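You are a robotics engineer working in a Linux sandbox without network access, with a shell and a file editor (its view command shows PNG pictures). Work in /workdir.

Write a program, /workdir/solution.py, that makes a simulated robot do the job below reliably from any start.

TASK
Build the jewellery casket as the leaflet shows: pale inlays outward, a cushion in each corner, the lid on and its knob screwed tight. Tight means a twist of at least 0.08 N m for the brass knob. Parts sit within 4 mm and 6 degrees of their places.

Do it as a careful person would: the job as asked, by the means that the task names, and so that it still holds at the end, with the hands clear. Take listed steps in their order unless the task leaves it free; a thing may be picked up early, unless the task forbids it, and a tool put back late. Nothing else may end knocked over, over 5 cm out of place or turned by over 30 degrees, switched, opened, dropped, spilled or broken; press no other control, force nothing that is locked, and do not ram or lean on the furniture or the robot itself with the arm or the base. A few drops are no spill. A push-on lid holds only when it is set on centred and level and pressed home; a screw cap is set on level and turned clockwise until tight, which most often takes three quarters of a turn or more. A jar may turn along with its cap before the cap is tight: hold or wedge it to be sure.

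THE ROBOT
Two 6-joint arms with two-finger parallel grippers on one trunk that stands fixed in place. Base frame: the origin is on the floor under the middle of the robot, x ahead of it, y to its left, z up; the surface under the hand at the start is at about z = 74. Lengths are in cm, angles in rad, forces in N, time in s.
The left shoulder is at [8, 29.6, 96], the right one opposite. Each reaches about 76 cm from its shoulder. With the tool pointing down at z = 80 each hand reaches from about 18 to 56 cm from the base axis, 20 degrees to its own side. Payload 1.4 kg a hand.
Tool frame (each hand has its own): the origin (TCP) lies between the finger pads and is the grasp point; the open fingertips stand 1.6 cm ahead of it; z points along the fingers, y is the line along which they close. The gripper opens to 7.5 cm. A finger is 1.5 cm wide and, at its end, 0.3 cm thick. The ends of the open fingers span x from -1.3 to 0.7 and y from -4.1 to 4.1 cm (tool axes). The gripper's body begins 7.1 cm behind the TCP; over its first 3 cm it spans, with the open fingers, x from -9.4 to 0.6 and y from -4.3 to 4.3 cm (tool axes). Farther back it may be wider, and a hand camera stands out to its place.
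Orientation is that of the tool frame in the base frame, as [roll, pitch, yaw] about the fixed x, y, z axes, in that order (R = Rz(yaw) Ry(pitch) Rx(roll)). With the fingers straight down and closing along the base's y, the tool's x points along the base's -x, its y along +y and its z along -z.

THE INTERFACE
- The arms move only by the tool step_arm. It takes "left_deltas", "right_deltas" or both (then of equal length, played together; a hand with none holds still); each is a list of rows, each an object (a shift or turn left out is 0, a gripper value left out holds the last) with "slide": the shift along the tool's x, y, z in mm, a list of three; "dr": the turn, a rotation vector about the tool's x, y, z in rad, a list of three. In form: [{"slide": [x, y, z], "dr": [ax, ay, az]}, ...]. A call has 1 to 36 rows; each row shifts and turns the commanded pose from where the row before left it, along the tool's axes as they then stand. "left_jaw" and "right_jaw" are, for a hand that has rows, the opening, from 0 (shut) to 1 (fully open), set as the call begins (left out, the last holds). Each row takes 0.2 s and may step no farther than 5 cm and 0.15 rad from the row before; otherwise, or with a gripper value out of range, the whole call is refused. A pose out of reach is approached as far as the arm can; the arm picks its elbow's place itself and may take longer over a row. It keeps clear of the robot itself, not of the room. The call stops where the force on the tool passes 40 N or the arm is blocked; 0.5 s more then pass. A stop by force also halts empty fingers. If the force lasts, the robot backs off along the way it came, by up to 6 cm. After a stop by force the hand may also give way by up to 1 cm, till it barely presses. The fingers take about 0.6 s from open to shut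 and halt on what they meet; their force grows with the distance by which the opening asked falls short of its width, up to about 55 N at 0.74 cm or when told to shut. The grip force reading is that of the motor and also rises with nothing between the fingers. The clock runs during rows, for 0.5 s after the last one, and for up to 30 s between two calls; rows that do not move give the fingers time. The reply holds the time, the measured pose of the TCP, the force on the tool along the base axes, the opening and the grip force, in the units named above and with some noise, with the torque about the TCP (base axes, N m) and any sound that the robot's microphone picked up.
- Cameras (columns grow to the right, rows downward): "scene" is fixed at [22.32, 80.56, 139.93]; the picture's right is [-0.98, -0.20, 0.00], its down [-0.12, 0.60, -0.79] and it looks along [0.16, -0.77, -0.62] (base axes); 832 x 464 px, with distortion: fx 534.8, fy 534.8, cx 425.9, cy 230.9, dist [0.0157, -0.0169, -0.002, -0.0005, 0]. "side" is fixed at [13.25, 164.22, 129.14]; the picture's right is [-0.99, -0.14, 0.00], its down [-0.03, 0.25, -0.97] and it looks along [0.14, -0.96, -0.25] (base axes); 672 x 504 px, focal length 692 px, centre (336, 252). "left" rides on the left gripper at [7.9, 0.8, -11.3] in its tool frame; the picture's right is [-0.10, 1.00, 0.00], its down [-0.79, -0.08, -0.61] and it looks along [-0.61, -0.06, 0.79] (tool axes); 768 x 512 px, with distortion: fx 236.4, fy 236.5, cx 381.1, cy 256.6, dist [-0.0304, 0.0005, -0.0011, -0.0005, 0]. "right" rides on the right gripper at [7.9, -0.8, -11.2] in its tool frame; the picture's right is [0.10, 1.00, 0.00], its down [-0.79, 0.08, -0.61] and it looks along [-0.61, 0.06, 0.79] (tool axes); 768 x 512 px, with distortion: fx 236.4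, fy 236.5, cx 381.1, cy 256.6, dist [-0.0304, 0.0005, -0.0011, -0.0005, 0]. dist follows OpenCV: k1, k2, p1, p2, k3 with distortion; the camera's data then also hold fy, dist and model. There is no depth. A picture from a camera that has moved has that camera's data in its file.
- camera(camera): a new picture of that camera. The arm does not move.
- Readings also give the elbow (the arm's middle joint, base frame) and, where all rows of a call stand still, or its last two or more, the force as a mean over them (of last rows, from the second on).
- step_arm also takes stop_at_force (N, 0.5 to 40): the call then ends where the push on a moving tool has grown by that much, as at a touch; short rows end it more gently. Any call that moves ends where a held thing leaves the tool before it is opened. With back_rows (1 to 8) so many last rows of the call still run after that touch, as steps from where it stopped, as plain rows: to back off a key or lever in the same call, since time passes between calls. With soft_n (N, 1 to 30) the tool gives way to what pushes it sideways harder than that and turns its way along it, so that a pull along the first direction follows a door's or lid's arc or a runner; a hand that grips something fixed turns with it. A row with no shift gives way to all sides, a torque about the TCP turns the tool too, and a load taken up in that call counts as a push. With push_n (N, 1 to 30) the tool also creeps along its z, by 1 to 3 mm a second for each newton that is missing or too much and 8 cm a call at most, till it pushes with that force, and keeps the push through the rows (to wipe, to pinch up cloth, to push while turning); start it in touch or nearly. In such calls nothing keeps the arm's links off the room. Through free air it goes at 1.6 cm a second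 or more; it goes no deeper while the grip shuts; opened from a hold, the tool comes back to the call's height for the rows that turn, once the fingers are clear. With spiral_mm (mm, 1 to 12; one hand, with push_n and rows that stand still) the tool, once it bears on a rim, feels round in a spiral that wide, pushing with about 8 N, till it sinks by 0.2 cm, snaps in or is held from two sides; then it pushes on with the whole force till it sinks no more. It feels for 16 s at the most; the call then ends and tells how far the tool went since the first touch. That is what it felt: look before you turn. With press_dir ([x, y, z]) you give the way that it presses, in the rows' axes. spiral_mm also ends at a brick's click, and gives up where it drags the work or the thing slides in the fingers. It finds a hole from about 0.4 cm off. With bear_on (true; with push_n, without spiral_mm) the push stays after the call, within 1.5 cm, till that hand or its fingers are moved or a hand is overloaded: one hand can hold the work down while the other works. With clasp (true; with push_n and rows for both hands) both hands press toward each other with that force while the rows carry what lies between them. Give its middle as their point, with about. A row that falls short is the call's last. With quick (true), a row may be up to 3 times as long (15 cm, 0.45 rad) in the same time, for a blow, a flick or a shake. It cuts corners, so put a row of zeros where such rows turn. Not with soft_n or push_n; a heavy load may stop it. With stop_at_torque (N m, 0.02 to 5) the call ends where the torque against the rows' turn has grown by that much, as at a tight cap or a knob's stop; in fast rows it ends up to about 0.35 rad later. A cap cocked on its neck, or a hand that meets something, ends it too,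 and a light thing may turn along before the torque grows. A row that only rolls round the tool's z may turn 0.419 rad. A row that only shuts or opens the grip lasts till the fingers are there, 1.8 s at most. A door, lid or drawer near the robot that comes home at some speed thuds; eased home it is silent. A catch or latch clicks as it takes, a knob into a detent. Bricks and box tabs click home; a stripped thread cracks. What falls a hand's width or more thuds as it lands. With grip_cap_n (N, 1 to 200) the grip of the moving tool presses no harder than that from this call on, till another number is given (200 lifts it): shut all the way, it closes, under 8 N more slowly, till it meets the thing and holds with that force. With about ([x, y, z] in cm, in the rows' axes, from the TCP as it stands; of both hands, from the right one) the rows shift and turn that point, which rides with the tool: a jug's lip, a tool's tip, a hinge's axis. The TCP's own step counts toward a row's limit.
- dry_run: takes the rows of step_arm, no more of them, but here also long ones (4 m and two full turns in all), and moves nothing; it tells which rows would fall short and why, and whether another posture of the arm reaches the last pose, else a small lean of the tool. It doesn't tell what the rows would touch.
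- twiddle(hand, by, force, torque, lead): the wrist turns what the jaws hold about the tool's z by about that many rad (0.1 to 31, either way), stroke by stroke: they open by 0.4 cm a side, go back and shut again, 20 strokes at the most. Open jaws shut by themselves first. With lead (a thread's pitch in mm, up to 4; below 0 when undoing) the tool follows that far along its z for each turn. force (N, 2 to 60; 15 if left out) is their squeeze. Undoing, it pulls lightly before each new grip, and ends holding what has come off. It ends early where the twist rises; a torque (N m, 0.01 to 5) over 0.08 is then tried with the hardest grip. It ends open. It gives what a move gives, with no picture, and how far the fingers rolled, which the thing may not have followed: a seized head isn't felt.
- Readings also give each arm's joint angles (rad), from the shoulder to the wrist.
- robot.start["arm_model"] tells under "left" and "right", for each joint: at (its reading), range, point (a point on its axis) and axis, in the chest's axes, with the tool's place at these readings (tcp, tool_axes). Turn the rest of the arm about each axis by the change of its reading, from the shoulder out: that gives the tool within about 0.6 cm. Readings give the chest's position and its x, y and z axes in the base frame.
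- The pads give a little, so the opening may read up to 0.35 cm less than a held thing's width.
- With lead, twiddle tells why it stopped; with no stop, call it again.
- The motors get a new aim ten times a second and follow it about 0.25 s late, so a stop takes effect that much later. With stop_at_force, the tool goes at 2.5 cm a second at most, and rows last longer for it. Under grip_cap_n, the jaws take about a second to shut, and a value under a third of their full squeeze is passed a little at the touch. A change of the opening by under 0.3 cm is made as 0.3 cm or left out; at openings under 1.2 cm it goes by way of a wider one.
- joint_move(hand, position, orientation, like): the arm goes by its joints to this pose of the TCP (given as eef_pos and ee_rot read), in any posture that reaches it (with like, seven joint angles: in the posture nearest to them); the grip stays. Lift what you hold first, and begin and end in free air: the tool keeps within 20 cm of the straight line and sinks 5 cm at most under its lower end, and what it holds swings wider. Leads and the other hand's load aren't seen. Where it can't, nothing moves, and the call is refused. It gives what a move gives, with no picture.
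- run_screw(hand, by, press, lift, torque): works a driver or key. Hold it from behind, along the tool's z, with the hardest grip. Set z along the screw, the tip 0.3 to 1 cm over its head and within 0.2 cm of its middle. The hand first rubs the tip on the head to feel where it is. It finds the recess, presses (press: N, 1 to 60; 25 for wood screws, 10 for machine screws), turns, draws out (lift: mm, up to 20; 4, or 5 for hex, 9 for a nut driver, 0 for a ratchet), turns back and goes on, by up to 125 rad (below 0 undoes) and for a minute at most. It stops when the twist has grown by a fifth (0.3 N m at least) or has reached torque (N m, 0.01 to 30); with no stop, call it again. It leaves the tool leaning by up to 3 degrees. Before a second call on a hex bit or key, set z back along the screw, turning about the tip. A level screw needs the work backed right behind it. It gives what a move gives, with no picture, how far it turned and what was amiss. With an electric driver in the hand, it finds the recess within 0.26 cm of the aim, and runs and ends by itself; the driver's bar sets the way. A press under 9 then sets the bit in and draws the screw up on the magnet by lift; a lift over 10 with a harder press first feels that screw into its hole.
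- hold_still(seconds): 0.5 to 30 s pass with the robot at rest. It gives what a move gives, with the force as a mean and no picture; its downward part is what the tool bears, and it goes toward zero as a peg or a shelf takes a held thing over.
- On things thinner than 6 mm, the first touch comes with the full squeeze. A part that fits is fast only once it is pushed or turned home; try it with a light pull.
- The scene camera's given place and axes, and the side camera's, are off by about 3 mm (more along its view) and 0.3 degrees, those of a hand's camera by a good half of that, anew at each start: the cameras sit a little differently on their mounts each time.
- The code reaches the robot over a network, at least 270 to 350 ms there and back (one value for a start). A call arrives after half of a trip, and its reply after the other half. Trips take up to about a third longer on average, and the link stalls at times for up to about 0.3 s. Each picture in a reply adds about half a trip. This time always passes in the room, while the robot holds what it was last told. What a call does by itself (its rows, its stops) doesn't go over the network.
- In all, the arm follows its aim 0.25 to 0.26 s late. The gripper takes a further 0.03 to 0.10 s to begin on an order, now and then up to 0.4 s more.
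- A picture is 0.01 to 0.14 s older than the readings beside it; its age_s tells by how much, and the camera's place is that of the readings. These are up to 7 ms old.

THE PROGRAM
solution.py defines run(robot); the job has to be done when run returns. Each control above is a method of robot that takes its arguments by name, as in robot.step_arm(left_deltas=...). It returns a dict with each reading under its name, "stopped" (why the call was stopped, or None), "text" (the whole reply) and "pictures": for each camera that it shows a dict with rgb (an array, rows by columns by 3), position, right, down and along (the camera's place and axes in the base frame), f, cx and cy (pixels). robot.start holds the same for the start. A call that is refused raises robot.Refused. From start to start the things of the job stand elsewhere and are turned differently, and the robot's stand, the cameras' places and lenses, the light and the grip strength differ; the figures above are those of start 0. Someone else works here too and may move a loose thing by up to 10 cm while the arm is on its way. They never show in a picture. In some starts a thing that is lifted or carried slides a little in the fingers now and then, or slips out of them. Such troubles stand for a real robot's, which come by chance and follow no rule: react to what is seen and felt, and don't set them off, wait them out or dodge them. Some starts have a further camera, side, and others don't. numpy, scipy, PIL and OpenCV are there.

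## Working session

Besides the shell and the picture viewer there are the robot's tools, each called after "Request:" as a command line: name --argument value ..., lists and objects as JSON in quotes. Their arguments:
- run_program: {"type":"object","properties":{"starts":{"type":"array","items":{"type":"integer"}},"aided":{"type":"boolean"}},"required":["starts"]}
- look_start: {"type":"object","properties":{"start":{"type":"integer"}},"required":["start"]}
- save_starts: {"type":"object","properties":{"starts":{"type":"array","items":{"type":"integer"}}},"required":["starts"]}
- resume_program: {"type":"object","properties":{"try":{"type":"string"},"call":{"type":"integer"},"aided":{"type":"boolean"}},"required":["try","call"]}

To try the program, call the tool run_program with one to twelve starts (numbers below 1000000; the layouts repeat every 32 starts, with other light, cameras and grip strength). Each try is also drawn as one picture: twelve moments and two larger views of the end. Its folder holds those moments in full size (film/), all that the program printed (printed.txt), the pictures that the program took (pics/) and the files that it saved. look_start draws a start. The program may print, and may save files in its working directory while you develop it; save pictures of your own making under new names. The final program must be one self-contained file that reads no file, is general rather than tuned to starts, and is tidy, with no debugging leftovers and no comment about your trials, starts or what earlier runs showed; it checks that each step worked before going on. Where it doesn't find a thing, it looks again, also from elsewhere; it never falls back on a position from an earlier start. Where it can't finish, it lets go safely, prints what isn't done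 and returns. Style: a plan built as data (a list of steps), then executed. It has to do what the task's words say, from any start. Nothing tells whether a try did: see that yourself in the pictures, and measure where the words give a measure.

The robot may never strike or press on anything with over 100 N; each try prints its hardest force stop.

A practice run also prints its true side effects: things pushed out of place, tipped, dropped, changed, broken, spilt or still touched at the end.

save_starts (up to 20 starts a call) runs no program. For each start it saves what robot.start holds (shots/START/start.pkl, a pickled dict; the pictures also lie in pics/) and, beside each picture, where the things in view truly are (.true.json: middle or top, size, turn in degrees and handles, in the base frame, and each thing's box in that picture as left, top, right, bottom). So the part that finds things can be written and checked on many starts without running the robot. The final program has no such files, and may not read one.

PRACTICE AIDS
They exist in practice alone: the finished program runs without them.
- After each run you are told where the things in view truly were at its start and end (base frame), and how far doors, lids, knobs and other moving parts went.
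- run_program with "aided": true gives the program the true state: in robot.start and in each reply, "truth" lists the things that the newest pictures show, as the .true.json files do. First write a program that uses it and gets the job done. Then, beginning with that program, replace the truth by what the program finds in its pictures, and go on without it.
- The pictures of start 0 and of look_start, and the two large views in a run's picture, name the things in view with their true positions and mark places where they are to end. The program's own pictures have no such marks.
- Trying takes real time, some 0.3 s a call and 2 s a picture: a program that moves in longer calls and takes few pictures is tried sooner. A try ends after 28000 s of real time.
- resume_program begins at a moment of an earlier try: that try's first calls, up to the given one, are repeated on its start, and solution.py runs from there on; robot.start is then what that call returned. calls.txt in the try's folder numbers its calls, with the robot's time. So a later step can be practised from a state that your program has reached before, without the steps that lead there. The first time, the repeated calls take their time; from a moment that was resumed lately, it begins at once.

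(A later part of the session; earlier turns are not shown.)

Request:
run_program --starts '[5012,5016,5007,5008,5010,5021,5014,4997,5020,4998]'

```text
start 5012: the program ran to its end; ended at 2298 s after 1218 calls; force stops 0; side effects: none; picture: runs/039_start5012/film.png
truly, at the start (base frame, cm): corner post middle [70.9, 18.6, 74.9], turned -21.0 degrees; corner post middle [33.5, -16.9, 77.1], turned 123.0 degrees; corner post middle [43.8, -0.5, 78.2], turned -165.0 degrees; corner post middle [45.4, 4.1, 78.2], turned -66.0 degrees; long side panel middle [63.4, 14.5, 77.6], turned -90.0 degrees; long side panel middle [59.1, 14.5, 77.6], turned -90.0 degrees; short end panel middle [54.8, 14.5, 77.6], turned -90.0 degrees; short end panel middle [50.5, 14.5, 77.6], turned -90.0 degrees; long divider middle [46.2, 14.5, 76.8], turned -90.0 degrees; cross divider middle [41.9, 14.5, 76.8], turned -90.0 degrees; cross divider middle [37.6, 14.5, 76.8], turned -90.0 degrees; red velvet cushion middle [40.5, -23.4, 76.5], turned 143.0 degrees; red velvet cushion middle [42.1, -46.1, 76.5], turned -128.0 degrees; red velvet cushion middle [33.7, -7.7, 76.3], turned -80.0 degrees; red velvet cushion middle [41.9, -30.6, 76.5], turned -85.0 degrees; casket lid middle [58.7, -35.0, 77.5], turned -90.0 degrees
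truly, at the end (base frame, cm): corner post middle [59.3, -1.2, 78.6], turned -1.0 degrees; corner post middle [47.4, -16.8, 78.6], turned 179.0 degrees; corner post middle [47.9, -0.8, 78.6], turned 88.0 degrees; corner post middle [58.8, -17.2, 78.6], turned -93.0 degrees; long side panel middle [59.0, -9.2, 79.2], turned 88.0 degrees; long side panel middle [47.7, -8.7, 79.2], turned -92.0 degrees; short end panel middle [53.1, -17.0, 79.2], turned -2.0 degrees; short end panel middle [53.7, -1.0, 79.2], turned 178.0 degrees; long divider middle [53.4, -8.9, 78.4], turned -92.0 degrees; cross divider middle [53.3, -11.5, 78.4], turned -2.0 degrees; cross divider middle [53.5, -6.3, 78.4], turned -2.0 degrees; red velvet cushion middle [56.0, -3.7, 78.1], turned 93.0 degrees; red velvet cushion middle [55.8, -14.0, 78.1], turned -93.0 degrees; red velvet cushion middle [50.5, -3.8, 78.1], turned -91.0 degrees; casket lid middle [53.3, -9.0, 82.1], turned -94.0 degrees; brass knob middle [53.3, -9.0, 83.8], turned -127.0 degrees

start 5016: the program ran to its end; ended at 2487 s after 1417 calls; force stops 0; side effects: none; picture: runs/039_start5016/film.png
truly, at the start (base frame, cm): corner post middle [24.7, -0.4, 78.2], turned -163.0 degrees; corner post middle [18.0, -0.1, 77.1], turned -57.0 degrees; corner post middle [25.9, -12.9, 78.2], turned 175.0 degrees; corner post middle [28.8, 24.4, 78.2], turned -178.0 degrees; long side panel middle [48.4, 34.5, 77.6], turned -90.0 degrees; long side panel middle [44.1, 34.5, 77.6], turned -90.0 degrees; short end panel middle [39.8, 34.5, 77.6], turned -90.0 degrees; short end panel middle [35.5, 34.5, 77.6], turned -90.0 degrees; long divider middle [31.2, 34.5, 76.8], turned -90.0 degrees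; cross divider middle [26.9, 34.5, 76.8], turned -90.0 degrees; cross divider middle [22.6, 34.5, 76.8], turned -90.0 degrees; red velvet cushion middle [21.0, -26.3, 76.5], turned 148.0 degrees; red velvet cushion middle [28.9, -29.4, 75.4], turned -115.0 degrees; red velvet cushion middle [19.6, 5.0, 76.5], turned 91.0 degrees; red velvet cushion middle [18.5, -6.3, 76.2], turned -155.0 degrees; casket lid middle [43.7, -15.0, 77.5], turned -90.0 degrees
truly, at the end (base frame, cm): corner post middle [47.4, 1.7, 78.6], turned -92.0 degrees; corner post middle [36.5, 18.0, 78.6], turned 88.0 degrees; corner post middle [36.0, 2.0, 78.6], turned 178.0 degrees; corner post middle [47.8, 17.7, 78.6], turned -1.0 degrees; long side panel middle [36.2, 10.0, 79.2], turned -92.0 degrees; long side panel middle [47.6, 9.7, 79.2], turned 88.0 degrees; short end panel middle [41.6, 1.8, 79.2], turned -2.0 degrees; short end panel middle [42.2, 17.8, 79.2], turned 178.0 degrees; long divider middle [41.9, 9.9, 78.4], turned -92.0 degrees; cross divider middle [41.9, 7.3, 78.4], turned -2.0 degrees; cross divider middle [42.0, 12.5, 78.4], turned -2.0 degrees; red velvet cushion middle [44.7, 15.1, 78.1], turned 88.0 degrees; red velvet cushion middle [39.4, 15.0, 78.1], turned 92.0 degrees; red velvet cushion middle [44.6, 4.5, 78.1], turned 89.0 degrees; red velvet cushion middle [39.2, 4.6, 78.1], turned 180.0 degrees; casket lid middle [41.9, 9.8, 82.1], turned -94.0 degrees

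start 5007: the program ran to its end; ended at 2218 s after 1255 calls; force stops 0; side effects: none; picture: runs/039_start5007/film.png
truly, at the start (base frame, cm): corner post middle [27.1, -23.1, 77.1], turned 62.0 degrees; corner post middle [31.0, 29.2, 78.2], turned -6.0 degrees; corner post middle [37.6, 3.0, 78.2], turned -90.0 degrees; corner post middle [60.7, -9.2, 78.2], turned 117.0 degrees; long side panel middle [58.4, 19.5, 77.6], turned -90.0 degrees; long side panel middle [54.1, 19.5, 77.6], turned -90.0 degrees; short end panel middle [49.8, 19.5, 77.6], turned -90.0 degrees; short end panel middle [45.5, 19.5, 77.6], turned -90.0 degrees; long divider middle [41.2, 19.5, 76.8], turned -90.0 degrees; cross divider middle [36.9, 19.5, 76.8], turned -90.0 degrees; cross divider middle [32.6, 19.5, 76.8], turned -90.0 degrees; red velvet cushion middle [28.7, 1.4, 76.3], turned 105.0 degrees; red velvet cushion middle [37.3, -38.7, 76.5], turned -35.0 degrees; red velvet cushion middle [28.5, -15.2, 76.2], turned -110.0 degrees; red velvet cushion middle [30.4, -28.9, 76.5], turned -54.0 degrees; casket lid middle [53.7, -30.0, 77.5], turned -90.0 degrees
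truly, at the end (base frame, cm): corner post middle [54.3, -13.2, 78.6], turned -92.0 degrees; corner post middle [43.4, 3.1, 78.6], turned 88.0 degrees; corner post middle [54.8, 2.8, 78.6], turned -1.0 degrees; corner post middle [43.0, -12.9, 78.6], turned 179.0 degrees; long side panel middle [43.2, -4.9, 79.2], turned -92.0 degrees; long side panel middle [54.6, -5.2, 79.2], turned 88.0 degrees; short end panel middle [49.2, 3.0, 79.2], turned 178.0 degrees; short end panel middle [48.7, -13.0, 79.2], turned -2.0 degrees; long divider middle [48.9, -5.1, 78.4], turned -92.0 degrees; cross divider middle [48.8, -7.6, 78.4], turned -1.0 degrees; cross divider middle [49.0, -2.4, 78.4], turned -1.0 degrees; red velvet cushion middle [46.1, 0.2, 78.1], turned 89.0 degrees; red velvet cushion middle [51.9, 0.2, 78.1], turned -90.0 degrees; red velvet cushion middle [45.9, -10.2, 78.1], turned -3.0 degrees; casket lid middle [48.9, -5.0, 82.1], turned -94.0 degrees; brass knob middle [48.9, -5.0, 83.8], turned -76.0 degrees

start 5008: the program ran to its end; ended at 1926 s after 1144 calls; force stops 0; side effects: none; picture: runs/039_start5008/film.png
truly, at the start (base frame, cm): corner post middle [35.1, -15.8, 78.2], turned -10.0 degrees; corner post middle [61.0, 7.2, 78.2], turned -156.0 degrees; corner post middle [26.2, -25.0, 77.1], turned 157.0 degrees; corner post middle [29.7, 4.8, 78.2], turned 75.0 degrees; long side panel middle [58.4, 24.5, 77.6], turned -90.0 degrees; long side panel middle [54.1, 24.5, 77.6], turned -90.0 degrees; short end panel middle [49.8, 24.5, 77.6], turned -90.0 degrees; short end panel middle [45.5, 24.5, 77.6], turned -90.0 degrees; long divider middle [41.2, 24.5, 76.8], turned -90.0 degrees; cross divider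 middle [36.9, 24.5, 76.8], turned -90.0 degrees; cross divider middle [32.6, 24.5, 76.8], turned -90.0 degrees; red velvet cushion middle [42.6, -26.5, 76.5], turned 100.0 degrees; red velvet cushion middle [27.2, -11.2, 75.9], turned -82.0 degrees; red velvet cushion middle [28.1, -3.2, 76.1], turned 106.0 degrees; red velvet cushion middle [33.0, -33.5, 76.5], turned 2.0 degrees; casket lid middle [53.7, -25.0, 77.5], turned -90.0 degrees
truly, at the end (base frame, cm): corner post middle [53.8, 8.7, 78.6], turned 0.0 degrees; corner post middle [53.8, -7.3, 78.6], turned -91.0 degrees; corner post middle [42.4, -7.3, 78.6], turned -180.0 degrees; corner post middle [42.5, 8.8, 78.6], turned 89.0 degrees; long side panel middle [42.4, 0.8, 79.2], turned -90.0 degrees; long side panel middle [53.8, 0.7, 79.2], turned 90.0 degrees; short end panel middle [48.0, -7.3, 79.2], turned -1.0 degrees; short end panel middle [48.2, 8.7, 79.2], turned 179.0 degrees; long divider middle [48.1, 0.7, 78.4], turned -90.0 degrees; cross divider middle [48.1, -1.8, 78.4], turned -1.0 degrees; cross divider middle [48.2, 3.3, 78.4], turned 0.0 degrees; red velvet cushion middle [50.9, -4.6, 78.1], turned 178.0 degrees; red velvet cushion middle [45.2, 6.1, 78.1], turned -85.0 degrees; red velvet cushion middle [50.8, 6.0, 78.1], turned 88.0 degrees; red velvet cushion middle [45.2, -4.7, 78.1], turned 91.0 degrees; casket lid middle [48.1, 0.7, 82.1], turned -92.0 degrees

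start 5010: the program ran to its end; ended at 2014 s after 1167 calls; force stops 0; side effects: none; picture: runs/039_start5010/film.png
truly, at the start (base frame, cm): corner post middle [37.4, -31.7, 77.1], turned -155.0 degrees; corner post middle [38.7, 3.5, 77.1], turned -103.0 degrees; corner post middle [37.3, -10.9, 77.1], turned -57.0 degrees; corner post middle [46.4, 6.3, 78.2], turned -150.0 degrees; long side panel middle [68.4, 14.5, 77.6], turned -90.0 degrees; long side panel middle [64.1, 14.5, 77.6], turned -90.0 degrees; short end panel middle [59.8, 14.5, 77.6], turned -90.0 degrees; short end panel middle [55.5, 14.5, 77.6], turned -90.0 degrees; long divider middle [51.2, 14.5, 76.8], turned -90.0 degrees; cross divider middle [46.9, 14.5, 76.8], turned -90.0 degrees; cross divider middle [42.6, 14.5, 76.8], turned -90.0 degrees; red velvet cushion middle [44.8, -38.0, 76.5], turned -22.0 degrees; red velvet cushion middle [51.9, -43.1, 76.5], turned 171.0 degrees; red velvet cushion middle [42.9, -27.5, 76.5], turned 14.0 degrees; red velvet cushion middle [37.5, -46.8, 75.9], turned -5.0 degrees; casket lid middle [63.7, -35.0, 77.5], turned -90.0 degrees
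truly, at the end (base frame, cm): corner post middle [52.9, -0.6, 78.6], turned 90.0 degrees; corner post middle [64.5, -16.5, 78.6], turned -90.0 degrees; corner post middle [64.3, -0.5, 78.6], turned 1.0 degrees; corner post middle [53.1, -16.7, 78.6], turned -179.0 degrees; long side panel middle [53.0, -8.6, 79.2], turned -89.0 degrees; long side panel middle [64.4, -8.5, 79.2], turned 91.0 degrees; short end panel middle [58.7, -16.6, 79.2], turned 0.0 degrees; short end panel middle [58.6, -0.6, 79.2], turned -179.0 degrees; long divider middle [58.7, -8.6, 78.4], turned -90.0 degrees; cross divider middle [58.7, -11.2, 78.4], turned 0.0 degrees; cross divider middle [58.7, -6.0, 78.4], turned 1.0 degrees; red velvet cushion middle [55.9, -13.9, 78.1], turned 87.0 degrees; red velvet cushion middle [61.2, -13.8, 78.1], turned -90.0 degrees; red velvet cushion middle [55.8, -3.1, 78.1], turned 0.0 degrees; red velvet cushion middle [61.3, -3.4, 78.1], turned -88.0 degrees; casket lid middle [58.7, -8.6, 82.1], turned -92.0 degrees

start 5021: the program ran to its end; ended at 2298 s after 1241 calls; force stops 0; side effects: none; picture: runs/039_start5021/film.png
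truly, at the start (base frame, cm): corner post middle [46.3, -18.8, 78.2], turned -2.0 degrees; corner post middle [61.7, 18.2, 78.2], turned 74.0 degrees; corner post middle [45.3, 17.0, 78.2], turned -161.0 degrees; corner post middle [32.2, -17.6, 77.1], turned 33.0 degrees; long side panel middle [63.4, 29.5, 77.6], turned -90.0 degrees; long side panel middle [59.1, 29.5, 77.6], turned -90.0 degrees; short end panel middle [54.8, 29.5, 77.6], turned -90.0 degrees; short end panel middle [50.5, 29.5, 77.6], turned -90.0 degrees; long divider middle [46.2, 29.5, 76.8], turned -90.0 degrees; cross divider middle [41.9, 29.5, 76.8], turned -90.0 degrees; cross divider middle [37.6, 29.5, 76.8], turned -90.0 degrees; red velvet cushion middle [33.8, 7.6, 76.3], turned 103.0 degrees; red velvet cushion middle [39.9, -7.9, 76.5], turned 110.0 degrees; red velvet cushion middle [37.6, -18.8, 76.5], turned 28.0 degrees; red velvet cushion middle [42.5, -33.1, 76.1], turned -95.0 degrees; casket lid middle [58.7, -20.0, 77.5], turned -90.0 degrees
truly, at the end (base frame, cm): corner post middle [58.8, -2.3, 78.6], turned -88.0 degrees; corner post middle [58.3, 13.7, 78.6], turned 2.0 degrees; corner post middle [46.9, 13.4, 78.6], turned 91.0 degrees; corner post middle [47.4, -2.7, 78.6], turned -178.0 degrees; long side panel middle [47.2, 5.4, 79.2], turned -88.0 degrees; long side panel middle [58.5, 5.7, 79.2], turned 92.0 degrees; short end panel middle [53.0, -2.5, 79.2], turned 1.0 degrees; short end panel middle [52.6, 13.5, 79.2], turned -178.0 degrees; long divider middle [52.8, 5.5, 78.4], turned -88.0 degrees; cross divider middle [52.9, 3.0, 78.4], turned 1.0 degrees; cross divider middle [52.7, 8.2, 78.4], turned 1.0 degrees; red velvet cushion middle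 [55.9, 0.2, 78.1], turned 1.0 degrees; red velvet cushion middle [49.8, 10.8, 78.1], turned 93.0 degrees; red velvet cushion middle [55.3, 10.8, 78.1], turned -1.0 degrees; red velvet cushion middle [49.9, 0.4, 78.1], turned -87.0 degrees; casket lid middle [52.9, 5.5, 82.1], turned -90.0 degrees

start 5014: the program ran to its end; ended at 1847 s after 1118 calls; force stops 0; side effects: none; picture: runs/039_start5014/film.png
truly, at the start (base frame, cm): corner post middle [22.0, 19.7, 77.1], turned -117.0 degrees; corner post middle [33.5, 14.0, 78.2], turned 134.0 degrees; corner post middle [32.1, 18.2, 78.2], turned 85.0 degrees; corner post middle [33.1, -5.7, 78.2], turned 154.0 degrees; long side panel middle [53.4, 34.5, 77.6], turned -90.0 degrees; long side panel middle [49.1, 34.5, 77.6], turned -90.0 degrees; short end panel middle [44.8, 34.5, 77.6], turned -90.0 degrees; short end panel middle [40.5, 34.5, 77.6], turned -90.0 degrees; long divider middle [36.2, 34.5, 76.8], turned -90.0 degrees; cross divider middle [31.9, 34.5, 76.8], turned -90.0 degrees; cross divider middle [27.6, 34.5, 76.8], turned -90.0 degrees; red velvet cushion middle [38.3, -28.8, 76.0], turned -34.0 degrees; red velvet cushion middle [34.3, -11.7, 76.5], turned -85.0 degrees; red velvet cushion middle [26.3, -2.8, 76.5], turned 121.0 degrees; red velvet cushion middle [24.6, -17.1, 76.5], turned 47.0 degrees; casket lid middle [48.7, -15.0, 77.5], turned -90.0 degrees
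truly, at the end (base frame, cm): corner post middle [50.7, 18.0, 78.6], turned 0.0 degrees; corner post middle [39.3, 18.1, 78.6], turned 90.0 degrees; corner post middle [39.3, 2.1, 78.6], turned 180.0 degrees; corner post middle [50.6, 2.0, 78.6], turned -90.0 degrees; long side panel middle [50.6, 10.0, 79.2], turned 90.0 degrees; long side panel middle [39.3, 10.1, 79.2], turned -90.0 degrees; short end panel middle [44.9, 2.0, 79.2], turned -1.0 degrees; short end panel middle [45.0, 18.1, 79.2], turned 180.0 degrees; long divider middle [44.9, 10.1, 78.4], turned -90.0 degrees; cross divider middle [44.9, 7.4, 78.4], turned -1.0 degrees; cross divider middle [45.0, 12.6, 78.4], turned 0.0 degrees; red velvet cushion middle [42.0, 15.4, 78.1], turned -180.0 degrees; red velvet cushion middle [47.6, 4.8, 78.1], turned -90.0 degrees; red velvet cushion middle [47.6, 15.0, 78.1], turned 3.0 degrees; red velvet cushion middle [42.4, 4.8, 78.1], turned 1.0 degrees; casket lid middle [45.0, 10.1, 82.1], turned -92.0 degrees

start 4997: the program ran to its end; ended at 1942 s after 1088 calls; force stops 0; side effects: none; picture: runs/039_start4997/film.png
truly, at the start (base frame, cm): corner post middle [40.8, -8.5, 78.2], turned -39.0 degrees; corner post middle [38.6, 4.4, 77.1], turned -24.0 degrees; corner post middle [61.4, 10.1, 78.2], turned -158.0 degrees; corner post middle [38.7, -27.1, 77.1], turned 149.0 degrees; long side panel middle [68.4, 19.5, 77.6], turned -90.0 degrees; long side panel middle [64.1, 19.5, 77.6], turned -90.0 degrees; short end panel middle [59.8, 19.5, 77.6], turned -90.0 degrees; short end panel middle [55.5, 19.5, 77.6], turned -90.0 degrees; long divider middle [51.2, 19.5, 76.8], turned -90.0 degrees; cross divider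 middle [46.9, 19.5, 76.8], turned -90.0 degrees; cross divider middle [42.6, 19.5, 76.8], turned -90.0 degrees; red velvet cushion middle [40.9, -42.9, 76.2], turned 149.0 degrees; red velvet cushion middle [50.1, -26.3, 76.5], turned -117.0 degrees; red velvet cushion middle [49.2, -34.6, 76.5], turned -59.0 degrees; red velvet cushion middle [47.9, -43.7, 76.0], turned -2.0 degrees; casket lid middle [63.7, -30.0, 77.5], turned -90.0 degrees
truly, at the end (base frame, cm): corner post middle [64.1, -12.2, 78.6], turned -91.0 degrees; corner post middle [64.1, 3.8, 78.6], turned 0.0 degrees; corner post middle [52.8, 3.8, 78.6], turned 89.0 degrees; corner post middle [52.8, -12.2, 78.6], turned -180.0 degrees; long side panel middle [52.8, -4.1, 79.2], turned -90.0 degrees; long side panel middle [64.1, -4.2, 79.2], turned 90.0 degrees; short end panel middle [58.4, -12.2, 79.2], turned -1.0 degrees; short end panel middle [58.5, 3.8, 79.2], turned 180.0 degrees; long divider middle [58.5, -4.1, 78.4], turned -90.0 degrees; cross divider middle [58.4, -6.7, 78.4], turned 0.0 degrees; cross divider middle [58.5, -1.5, 78.4], turned 0.0 degrees; red velvet cushion middle [55.5, -9.6, 78.1], turned -180.0 degrees; red velvet cushion middle [61.3, 1.1, 78.1], turned -100.0 degrees; red velvet cushion middle [61.2, -9.6, 78.1], turned -89.0 degrees; red velvet cushion middle [56.0, 1.0, 78.1], turned 5.0 degrees; casket lid middle [58.4, -4.2, 82.1], turned -92.0 degrees

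start 5020: the program ran to its end; ended at 2036 s after 1219 calls; force stops 0; side effects: none; picture: runs/039_start5020/film.png
truly, at the start (base frame, cm): corner post middle [32.0, 2.8, 77.1], turned 153.0 degrees; corner post middle [35.4, 12.6, 78.2], turned 145.0 degrees; corner post middle [34.8, 22.8, 78.2], turned 49.0 degrees; corner post middle [48.7, -33.4, 77.1], turned -109.0 degrees; long side panel middle [63.4, 29.5, 77.6], turned -90.0 degrees; long side panel middle [59.1, 29.5, 77.6], turned -90.0 degrees; short end panel middle [54.8, 29.5, 77.6], turned -90.0 degrees; short end panel middle [50.5, 29.5, 77.6], turned -90.0 degrees; long divider middle [46.2, 29.5, 76.8], turned -90.0 degrees; cross divider middle [41.9, 29.5, 76.8], turned -90.0 degrees; cross divider middle [37.6, 29.5, 76.8], turned -90.0 degrees; red velvet cushion middle [46.3, -11.6, 76.5], turned 170.0 degrees; red velvet cushion middle [45.6, -20.5, 76.5], turned -38.0 degrees; red velvet cushion middle [36.5, -15.6, 76.5], turned -180.0 degrees; red velvet cushion middle [38.7, -8.9, 76.5], turned 137.0 degrees; casket lid middle [58.7, -20.0, 77.5], turned -90.0 degrees
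truly, at the end (base frame, cm): corner post middle [48.3, -2.9, 78.6], turned -176.0 degrees; corner post middle [47.2, 13.1, 78.6], turned 93.0 degrees; corner post middle [58.5, 13.8, 78.6], turned 4.0 degrees; corner post middle [59.6, -2.2, 78.6], turned -87.0 degrees; long side panel middle [47.7, 5.1, 79.2], turned -86.0 degrees; long side panel middle [59.1, 5.8, 79.2], turned 94.0 degrees; short end panel middle [53.8, -2.6, 79.2], turned 3.0 degrees; short end panel middle [52.8, 13.4, 79.2], turned -177.0 degrees; long divider middle [53.3, 5.5, 78.4], turned -86.0 degrees; cross divider middle [53.5, 2.9, 78.4], turned 4.0 degrees; cross divider middle [53.2, 8.0, 78.4], turned 4.0 degrees; red velvet cushion middle [56.6, 0.3, 78.1], turned -176.0 degrees; red velvet cushion middle [50.8, -0.1, 78.1], turned -84.0 degrees; red velvet cushion middle [50.1, 10.4, 78.1], turned 94.0 degrees; red velvet cushion middle [55.4, 11.0, 78.1], turned 93.0 degrees; casket lid middle [53.4, 5.4, 82.1], turned -88.0 degrees

start 4998: the program ran to its end; ended at 2489 s after 1374 calls; force stops 0; side effects: none; picture: runs/039_start4998/film.png
truly, at the start (base frame, cm): corner post middle [57.1, 16.4, 77.1], turned -2.0 degrees; corner post middle [59.6, -8.9, 75.3], turned 171.0 degrees; corner post middle [51.0, -13.7, 78.2], turned 0.0 degrees; corner post middle [35.9, -12.9, 78.2], turned 80.0 degrees; long side panel middle [53.4, 24.5, 77.6], turned -90.0 degrees; long side panel middle [49.1, 24.5, 77.6], turned -90.0 degrees; short end panel middle [44.8, 24.5, 77.6], turned -90.0 degrees; short end panel middle [40.5, 24.5, 77.6], turned -90.0 degrees; long divider middle [36.2, 24.5, 76.8], turned -90.0 degrees; cross divider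 middle [31.9, 24.5, 76.8], turned -90.0 degrees; cross divider middle [27.6, 24.5, 76.8], turned -90.0 degrees; red velvet cushion middle [23.6, -9.4, 76.2], turned -170.0 degrees; red velvet cushion middle [30.7, -33.6, 76.5], turned 143.0 degrees; red velvet cushion middle [22.3, 0.8, 75.9], turned -25.0 degrees; red velvet cushion middle [22.3, -18.0, 75.9], turned -127.0 degrees; casket lid middle [48.7, -25.0, 77.5], turned -90.0 degrees
truly, at the end (base frame, cm): corner post middle [50.8, 7.9, 78.6], turned 0.0 degrees; corner post middle [39.4, 8.0, 78.6], turned 89.0 degrees; corner post middle [50.7, -8.1, 78.6], turned -91.0 degrees; corner post middle [39.3, -8.0, 78.6], turned 180.0 degrees; long side panel middle [39.4, 0.0, 79.2], turned -90.0 degrees; long side panel middle [50.7, -0.1, 79.2], turned 90.0 degrees; short end panel middle [45.1, 8.0, 79.2], turned 179.0 degrees; short end panel middle [45.0, -8.1, 79.2], turned -1.0 degrees; long divider middle [45.0, 0.0, 78.4], turned -90.0 degrees; cross divider middle [45.0, 2.6, 78.4], turned 0.0 degrees; cross divider middle [45.1, -2.6, 78.4], turned 0.0 degrees; red velvet cushion middle [47.7, -5.4, 78.1], turned -93.0 degrees; red velvet cushion middle [42.1, -5.0, 78.1], turned 178.0 degrees; red velvet cushion middle [47.6, 5.2, 78.1], turned -96.0 degrees; red velvet cushion middle [42.1, 5.3, 78.1], turned 84.0 degrees; casket lid middle [45.0, 0.0, 82.1], turned -93.0 degrees
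```

```bash
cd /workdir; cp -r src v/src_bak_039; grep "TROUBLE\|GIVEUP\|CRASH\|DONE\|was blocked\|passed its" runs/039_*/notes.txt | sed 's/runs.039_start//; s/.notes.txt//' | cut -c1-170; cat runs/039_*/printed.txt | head
```

```text
4997:[1088] DONE
4998:[39] TROUBLE the post lies otherwise than it seemed
4998:[47] TROUBLE the post is not where it was seen
4998:[85] TROUBLE the post lies otherwise than it seemed
4998:[316] TROUBLE the post is not where it was seen
4998:[383] TROUBLE the post lies otherwise than it seemed
4998:[1372] DONE
5007:[39] TROUBLE the post is not where it was seen
5007:[1255] DONE
5008:[1144] DONE
5010:[1127] TEXT ['stopped in row 5 (left hand): the arm was blocked; the commanded pose is now the measured one']
5010:[1135] TROUBLE the left arm was stopped: stopped in row 5 (left hand): the arm was blocked; the commanded pose is now the measured one
5010:[1167] DONE
5012:[123] TROUBLE the post lies otherwise than it seemed
5012:[1218] DONE
5014:[1116] DONE
5016:[104] TROUBLE the left arm was stopped: out of reach
5016:[202] TROUBLE the post is not where it was seen
5016:[241] TROUBLE the right arm would not be let there
5016:[246] TROUBLE the right arm would not be let there
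5016:[253] TROUBLE the left arm would not be let there
5016:[257] TROUBLE the left arm would not be let there
5016:[323] TROUBLE the right arm would not be let there
5016:[331] TROUBLE the right arm would not be let there
5016:[338] TROUBLE the left arm would not be let there
5016:[342] TROUBLE the left arm would not be let there
5016:[371] TROUBLE no post is found that a hand can bring to its place
5016:[380] TROUBLE the right arm would not be let there
5016:[385] TROUBLE the right arm would not be let there
5016:[393] TROUBLE the left arm was stopped: out of reach
5016:[405] TROUBLE the left arm would not be let there
5016:[413] TROUBLE the left arm would not be let there
5016:[444] TROUBLE no post is found that a hand can bring to its place
5016:[985] TROUBLE the cushion lies otherwise than it seemed
5016:[1415] DONE
5020:[856] TROUBLE the knob has not stayed on its stud
5020:[929] TROUBLE (again) the knob does not go onto its stud
5020:[982] TROUBLE the knob does not go onto its stud
5020:[1219] DONE
5021:[212] TROUBLE the post is not where it was seen
5021:[1241] DONE
```

View /workdir/runs/039_start5016/film.png

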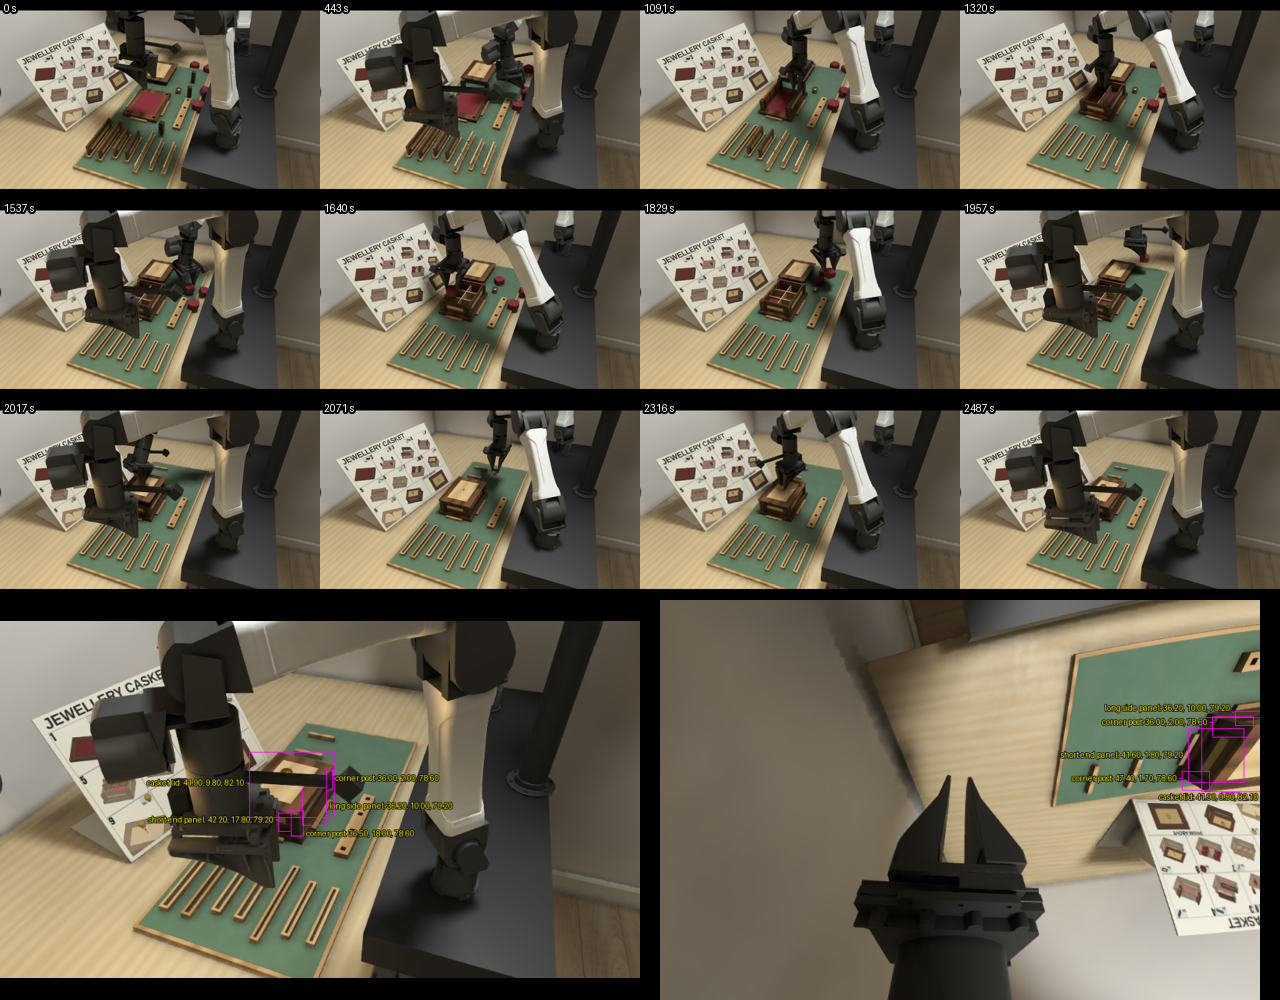

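```bash
cd /workdir; for d in runs/039_*; do echo "$d: strokes $(grep -c '] stroke' $d/notes.txt) twists $(grep '] stroke' $d/notes.txt | awk '{print $4}' | sort -n | awk '{a[NR]=$1} END{print "median",a[int(NR/2)]}') last $(grep '] stroke' $d/notes.txt | tail -2 | awk '{printf "%s ",$4}') knob $(grep '] knob ' $d/notes.txt | tail -1 | awk '{print $3,$4}') cushions $(grep 'pressed cushion' $d/notes.txt | awk '{printf "%s ",$5}')"; done; awk -F'[][]' '$2>=825 && $2<=1075' runs/039_start5020/notes.txt | grep -v "follow\|scene\|look \|rebase\|nudged\|slipped" | cut -c1-170 | head -90
```

```text
runs/039_start4997: strokes 20 twists median 0.1 last 0.23 0.21  knob -0.5 0.389 cushions -0.558 -0.388 0.015 0.444 
runs/039_start4998: strokes 19 twists median 0.11 last 0.24 0.35  knob -0.5 0.351 cushions 0.065 0.434 0.641 0.46 
runs/039_start5007: strokes 23 twists median 0.1 last 0.15 0.22  knob 0.2 0.334 cushions -0.599 0.14 0.315 0.55 
runs/039_start5008: strokes 19 twists median 0.09 last 0.27 0.26  knob 0.2 0.398 cushions -0.207 0.157 -0.306 0.343 
runs/039_start5010: strokes 19 twists median 0.11 last 0.29 0.27  knob 0.5 0.36 cushions -0.3 -0.034 -0.777 -0.047 
runs/039_start5012: strokes 19 twists median 0.09 last 0.44 0.35  knob 0.8 0.345 cushions 0.671 -0.413 -0.297 -0.711 
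runs/039_start5014: strokes 19 twists median 0.1 last 0.27 0.25  knob 0.2 0.362 cushions -0.331 -0.409 0.015 -0.142 
runs/039_start5016: strokes 19 twists median 0.09 last 0.31 0.26  knob 0.2 0.357 cushions -0.542 -0.136 -0.138 0.377 
runs/039_start5020: strokes 19 twists median 0.08 last 0.38 0.26  knob 0.5 0.3 cushions -0.796 -0.127 0.012 0.183 
runs/039_start5021: strokes 22 twists median 0.11 last 0.17 0.17  knob 0.1 0.353 cushions -0.808 1.024 0.568 1.043 
[825] jaw 0 20 -> 2.4 17.1
[830] held 0.326 [-1.56 -0.18 -0.19 -0.    0.    0.  ]
[833] made up [ 4. -3.  8.  2. -3.  2.]
[835] held -0.003 [ 0.17  0.    0.25  0.   -0.    0.  ]
[838] held 0.0 [ 0.17  0.    0.25 -0.    0.   -0.  ]
[838] aim lid [-0.85 -0.45] 0.0
[844] landed [ 0.95  0.19 10.91 -0.05  0.47  0.12]
[847] held 0.014 [ 0.06 -0.    0.08 -0.    0.   -0.  ]
[847] aim lid [-0.77 -0.34] 0.0
[850] landed [ 2.51  0.39  3.79 -0.34  0.46 -0.  ]
[853] jaw 3.1 200 -> 3.09 0.1
[856] knob 4.2 0.035 lid 0.468 [-0.91 -1.45 -0.05  0.01  0.11  0.08]
[856] TROUBLE the knob has not stayed on its stud
[857] CHECKPOINT knob
[857] choose knob 0 0 [[1.37]]
[857] move left [46.85  8.6  84.03] [46.94  8.71 82.36] True 0.0 tool [  0.   -10.   -25.97]
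[861] jaw 3.8 200 -> 3.75 0.1
[864] inspect knob True 0.29 [0. 0. 0.] 57 [5.5 7.1 0.  0.  0.  0. ]
[866] inspect knob True 0.299 [0. 0. 0.] 67 [-1.2  0.   0.   0.   0.   0. ]
[873] jaw 0 20 -> 2.34 17.5
[877] held 0.267 [ 0.38 -0.13  0.65  0.    0.    0.  ]
[880] held 0.272 [ 0. -0.  0. -0.  0. -0.]
[883] held 0.276 [ 0. -0.  0.  0.  0.  0.]
[883] aim lid [-1.49 -1.48] 0.0
[886] landed [ 0.73 -0.65 10.17 -0.32  0.91 -0.38]
[889] held 0.279 [-0.  0.  0. -0.  0. -0.]
[889] aim lid [-1.59 -1.44] 0.0
[895] landed [ 3.03  0.81 10.19 -0.01 -0.05  0.2 ]
[898] held 0.255 [ 0.05 -0.    0.3   0.    0.   -0.  ]
[898] aim lid [-1.6  -1.47] 0.0
[904] landed [-1.17 -0.9   9.84 -0.37  1.44 -0.07]
[907] held 0.237 [-0.27  0.13  0.04 -0.   -0.   -0.  ]
[907] aim lid [-1.52 -1.48] 0.0
[912] landed [ 0.46  0.54  9.8  -0.08  0.85  0.03]
[915] held 0.273 [ 0.05  0.    0.3  -0.    0.   -0.  ]
[915] aim lid [-1.54 -1.51] 0.0
[921] landed [ 0.02 -2.49  9.34 -0.83  1.15 -0.31]
[924] held 0.281 [-0.  0. -0.  0.  0. -0.]
[924] aim lid [-1.5  -1.47] 0.0
[929] landed [ 0.74 -1.34  9.32 -0.14  0.74  0.17]
[929] TROUBLE (again) the knob does not go onto its stud
[933] held 0.257 [-0. -0. -0. -0. -0.  0.]
[936] held 0.276 [0. 0. 0. 0. 0. 0.]
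[936] aim lid [-1.5  -1.49] 0.0
[940] landed [ 0.21 -0.64  9.31 -0.49  0.93 -0.25]
[943] held 0.274 [-0.22  0.13  0.34  0.   -0.    0.  ]
[943] aim lid [-1.51 -1.55] 0.0
[949] landed [ 2.73 -1.34  8.98 -0.46  0.56 -0.04]
[952] held 0.33 [-0.27  0.13  0.04  0.    0.    0.  ]
[952] aim lid [-1.54 -1.52] 0.0
[958] landed [-1.73 -1.08  9.03 -0.5   1.33 -0.16]
[961] held 0.315 [ 0. -0. -0. -0. -0. -0.]
[961] aim lid [-1.5  -1.51] 0.0
[964] landed [0.68 2.05 9.04 0.55 0.87 0.02]
[967] held 0.31 [ 0.  0.  0.  0. -0.  0.]
[967] aim lid [-1.47 -1.56] 0.0
[972] landed [ 0.08 -2.69  8.9  -0.84  1.02 -0.08]
[975] held 0.28 [ 0. -0. -0.  0. -0.  0.]
[975] aim lid [-1.47 -1.58] 0.0
[982] landed [-0.27 -0.58  8.83 -0.18  1.37 -0.45]
[982] TROUBLE the knob does not go onto its stud
[987] held 0.397 [-0.6   0.11 -0.2   0.    0.    0.  ]
[994] jaw 3.8 200 -> 3.84 0.1
[998] left knob 0.435 [ 2.7 -0.7  0.   0.   0.   0. ]
[998] CHECKPOINT knob
[998] choose knob 0 0 [[1.34]]
[998] move left [36.72 -6.13 76.35] [46.94  8.71 82.36] True 0.0 tool [  0.   -10.   -25.97]
[1000] jaw 3.8 200 -> 3.84 0.2
[1002] inspect knob True 0.372 [0. 0. 0.] 64 [0.8 0.3 0.  0.  0.  0. ]
[1005] inspect knob True 0.339 [0. 0. 0.] 67 [-0.5  0.3  0.   0.   0.   0. ]
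[1009] jaw 0 20 -> 2.4 17.7
[1014] held 0.398 [-0.  0. -0.  0. -0.  0.]
[1018] held 0.308 [ 0.32 -0.13  0.25 -0.    0.   -0.  ]
[1021] held 0.316 [ 0.05 -0.    0.3   0.    0.    0.  ]
[1021] aim lid [-1.46 -1.53] 0.0
[1024] landed [-0.95  0.18  5.05  0.02  1.49 -0.05]
[1027] jaw 3.1 200 -> 3.09 0.0
[1030] knob 4.8 0.342 lid 0.455 [-1.21 -1.69  0.01 -0.01  0.   -0.14]
[1030] CHECKPOINT tighten
[1030] screw left 5.0 15 -105
[1033] knob 3.8 0.359 lid 0.426 [-0.97 -1.38 -0.02  0.01  0.   -0.01]
[1035] knob 3.5 0.352 lid 0.398 [-0.95 -0.93  0.01 -0.01 -0.   -0.15]
[1036] jaw 0 16 -> 2.4 14.5
[1038] stroke 1 0.1 0 2.4 15.5 13.767 [10.2 -6.  -0.1]
[1040] jaw 3.6 200 -> 3.6 0.0
[1043] knob 3.5 0.364 lid 0.436 [ 0.29 -0.41 -0.02 -0.    0.   -0.76]
[1044] jaw 0 16 -> 2.37 13.7
[1046] stroke 2 0.06 0 2.37 12.5 17.98 [ 8.2 -4.3  0. ]
[1048] jaw 3.6 200 -> 3.57 0.1
[1051] knob 2.8 0.344 lid 0.436 [ 0.05 -0.11  0.02 -0.01  0.01 -1.28]
```

```bash
cd /workdir && ls && wc -l src/*.py && cat build.py
```

```text
a1.py
a2.py
a3.py
a4.py
a5.py
a6.py
a7.py
a8.py
build.py
crop.py
dev
pics
rect.py
resume.json
runs
shots
solution.py
src
start0
t1.py
t10.py
t11.py
t12.py
t2.py
t3.py
t4.py
t5.py
t6.py
t7.py
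t8.py
t9.py
truth.py
v
   194 src/arm.py
    44 src/devtools.py
   320 src/find.py
    98 src/geom.py
   276 src/hand.py
   224 src/job.py
    76 src/kit.py
   307 src/plan.py
    87 src/room.py
   300 src/see.py
   114 src/solid.py
   531 src/work.py
  2571 total
"""Joins src/*.py into one self-contained file: build.py [out]"""
import re,sys
ORDER='geom solid kit see find arm room hand plan work job'.split()
HEAD='''"""Builds the jewellery casket as its leaflet shows, with two soft arms and their cameras.

A model of the kit is fitted to the pictures: that finds the parts, and tells where each hand truly is.
PLAN, near the end of this file, lists the steps; Job carries them out and checks each one.
"""
'''
imports,body=set(),[]
for m in ORDER:
    lines=[]
    for l in open(f'/workdir/src/{m}.py').read().split('\n'):
        if l.rstrip().endswith('# dev'): continue
        if re.match(r'(from \S+ )?import ',l):
            if not re.match(r'from (%s|devtools) '%'|'.join(ORDER),l): imports.add(l)
            continue
        lines.append(l)
    body.append('\n'.join(lines).strip('\n'))
std=sorted(l for l in imports if not re.search('numpy|scipy|cv2',l)); third=sorted(imports-set(std),key=lambda l:(l.startswith('from'),l))
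text=HEAD+'\n'.join(std)+'\n\n'+'\n'.join(third)+'\n\n'+'\n\n\n'.join(body)+'\n'
open(sys.argv[1] if len(sys.argv)>1 else '/workdir/solution.py','w').write(text)
compile(text,'solution','exec'); print(len(text.split('\n')),'lines')
```

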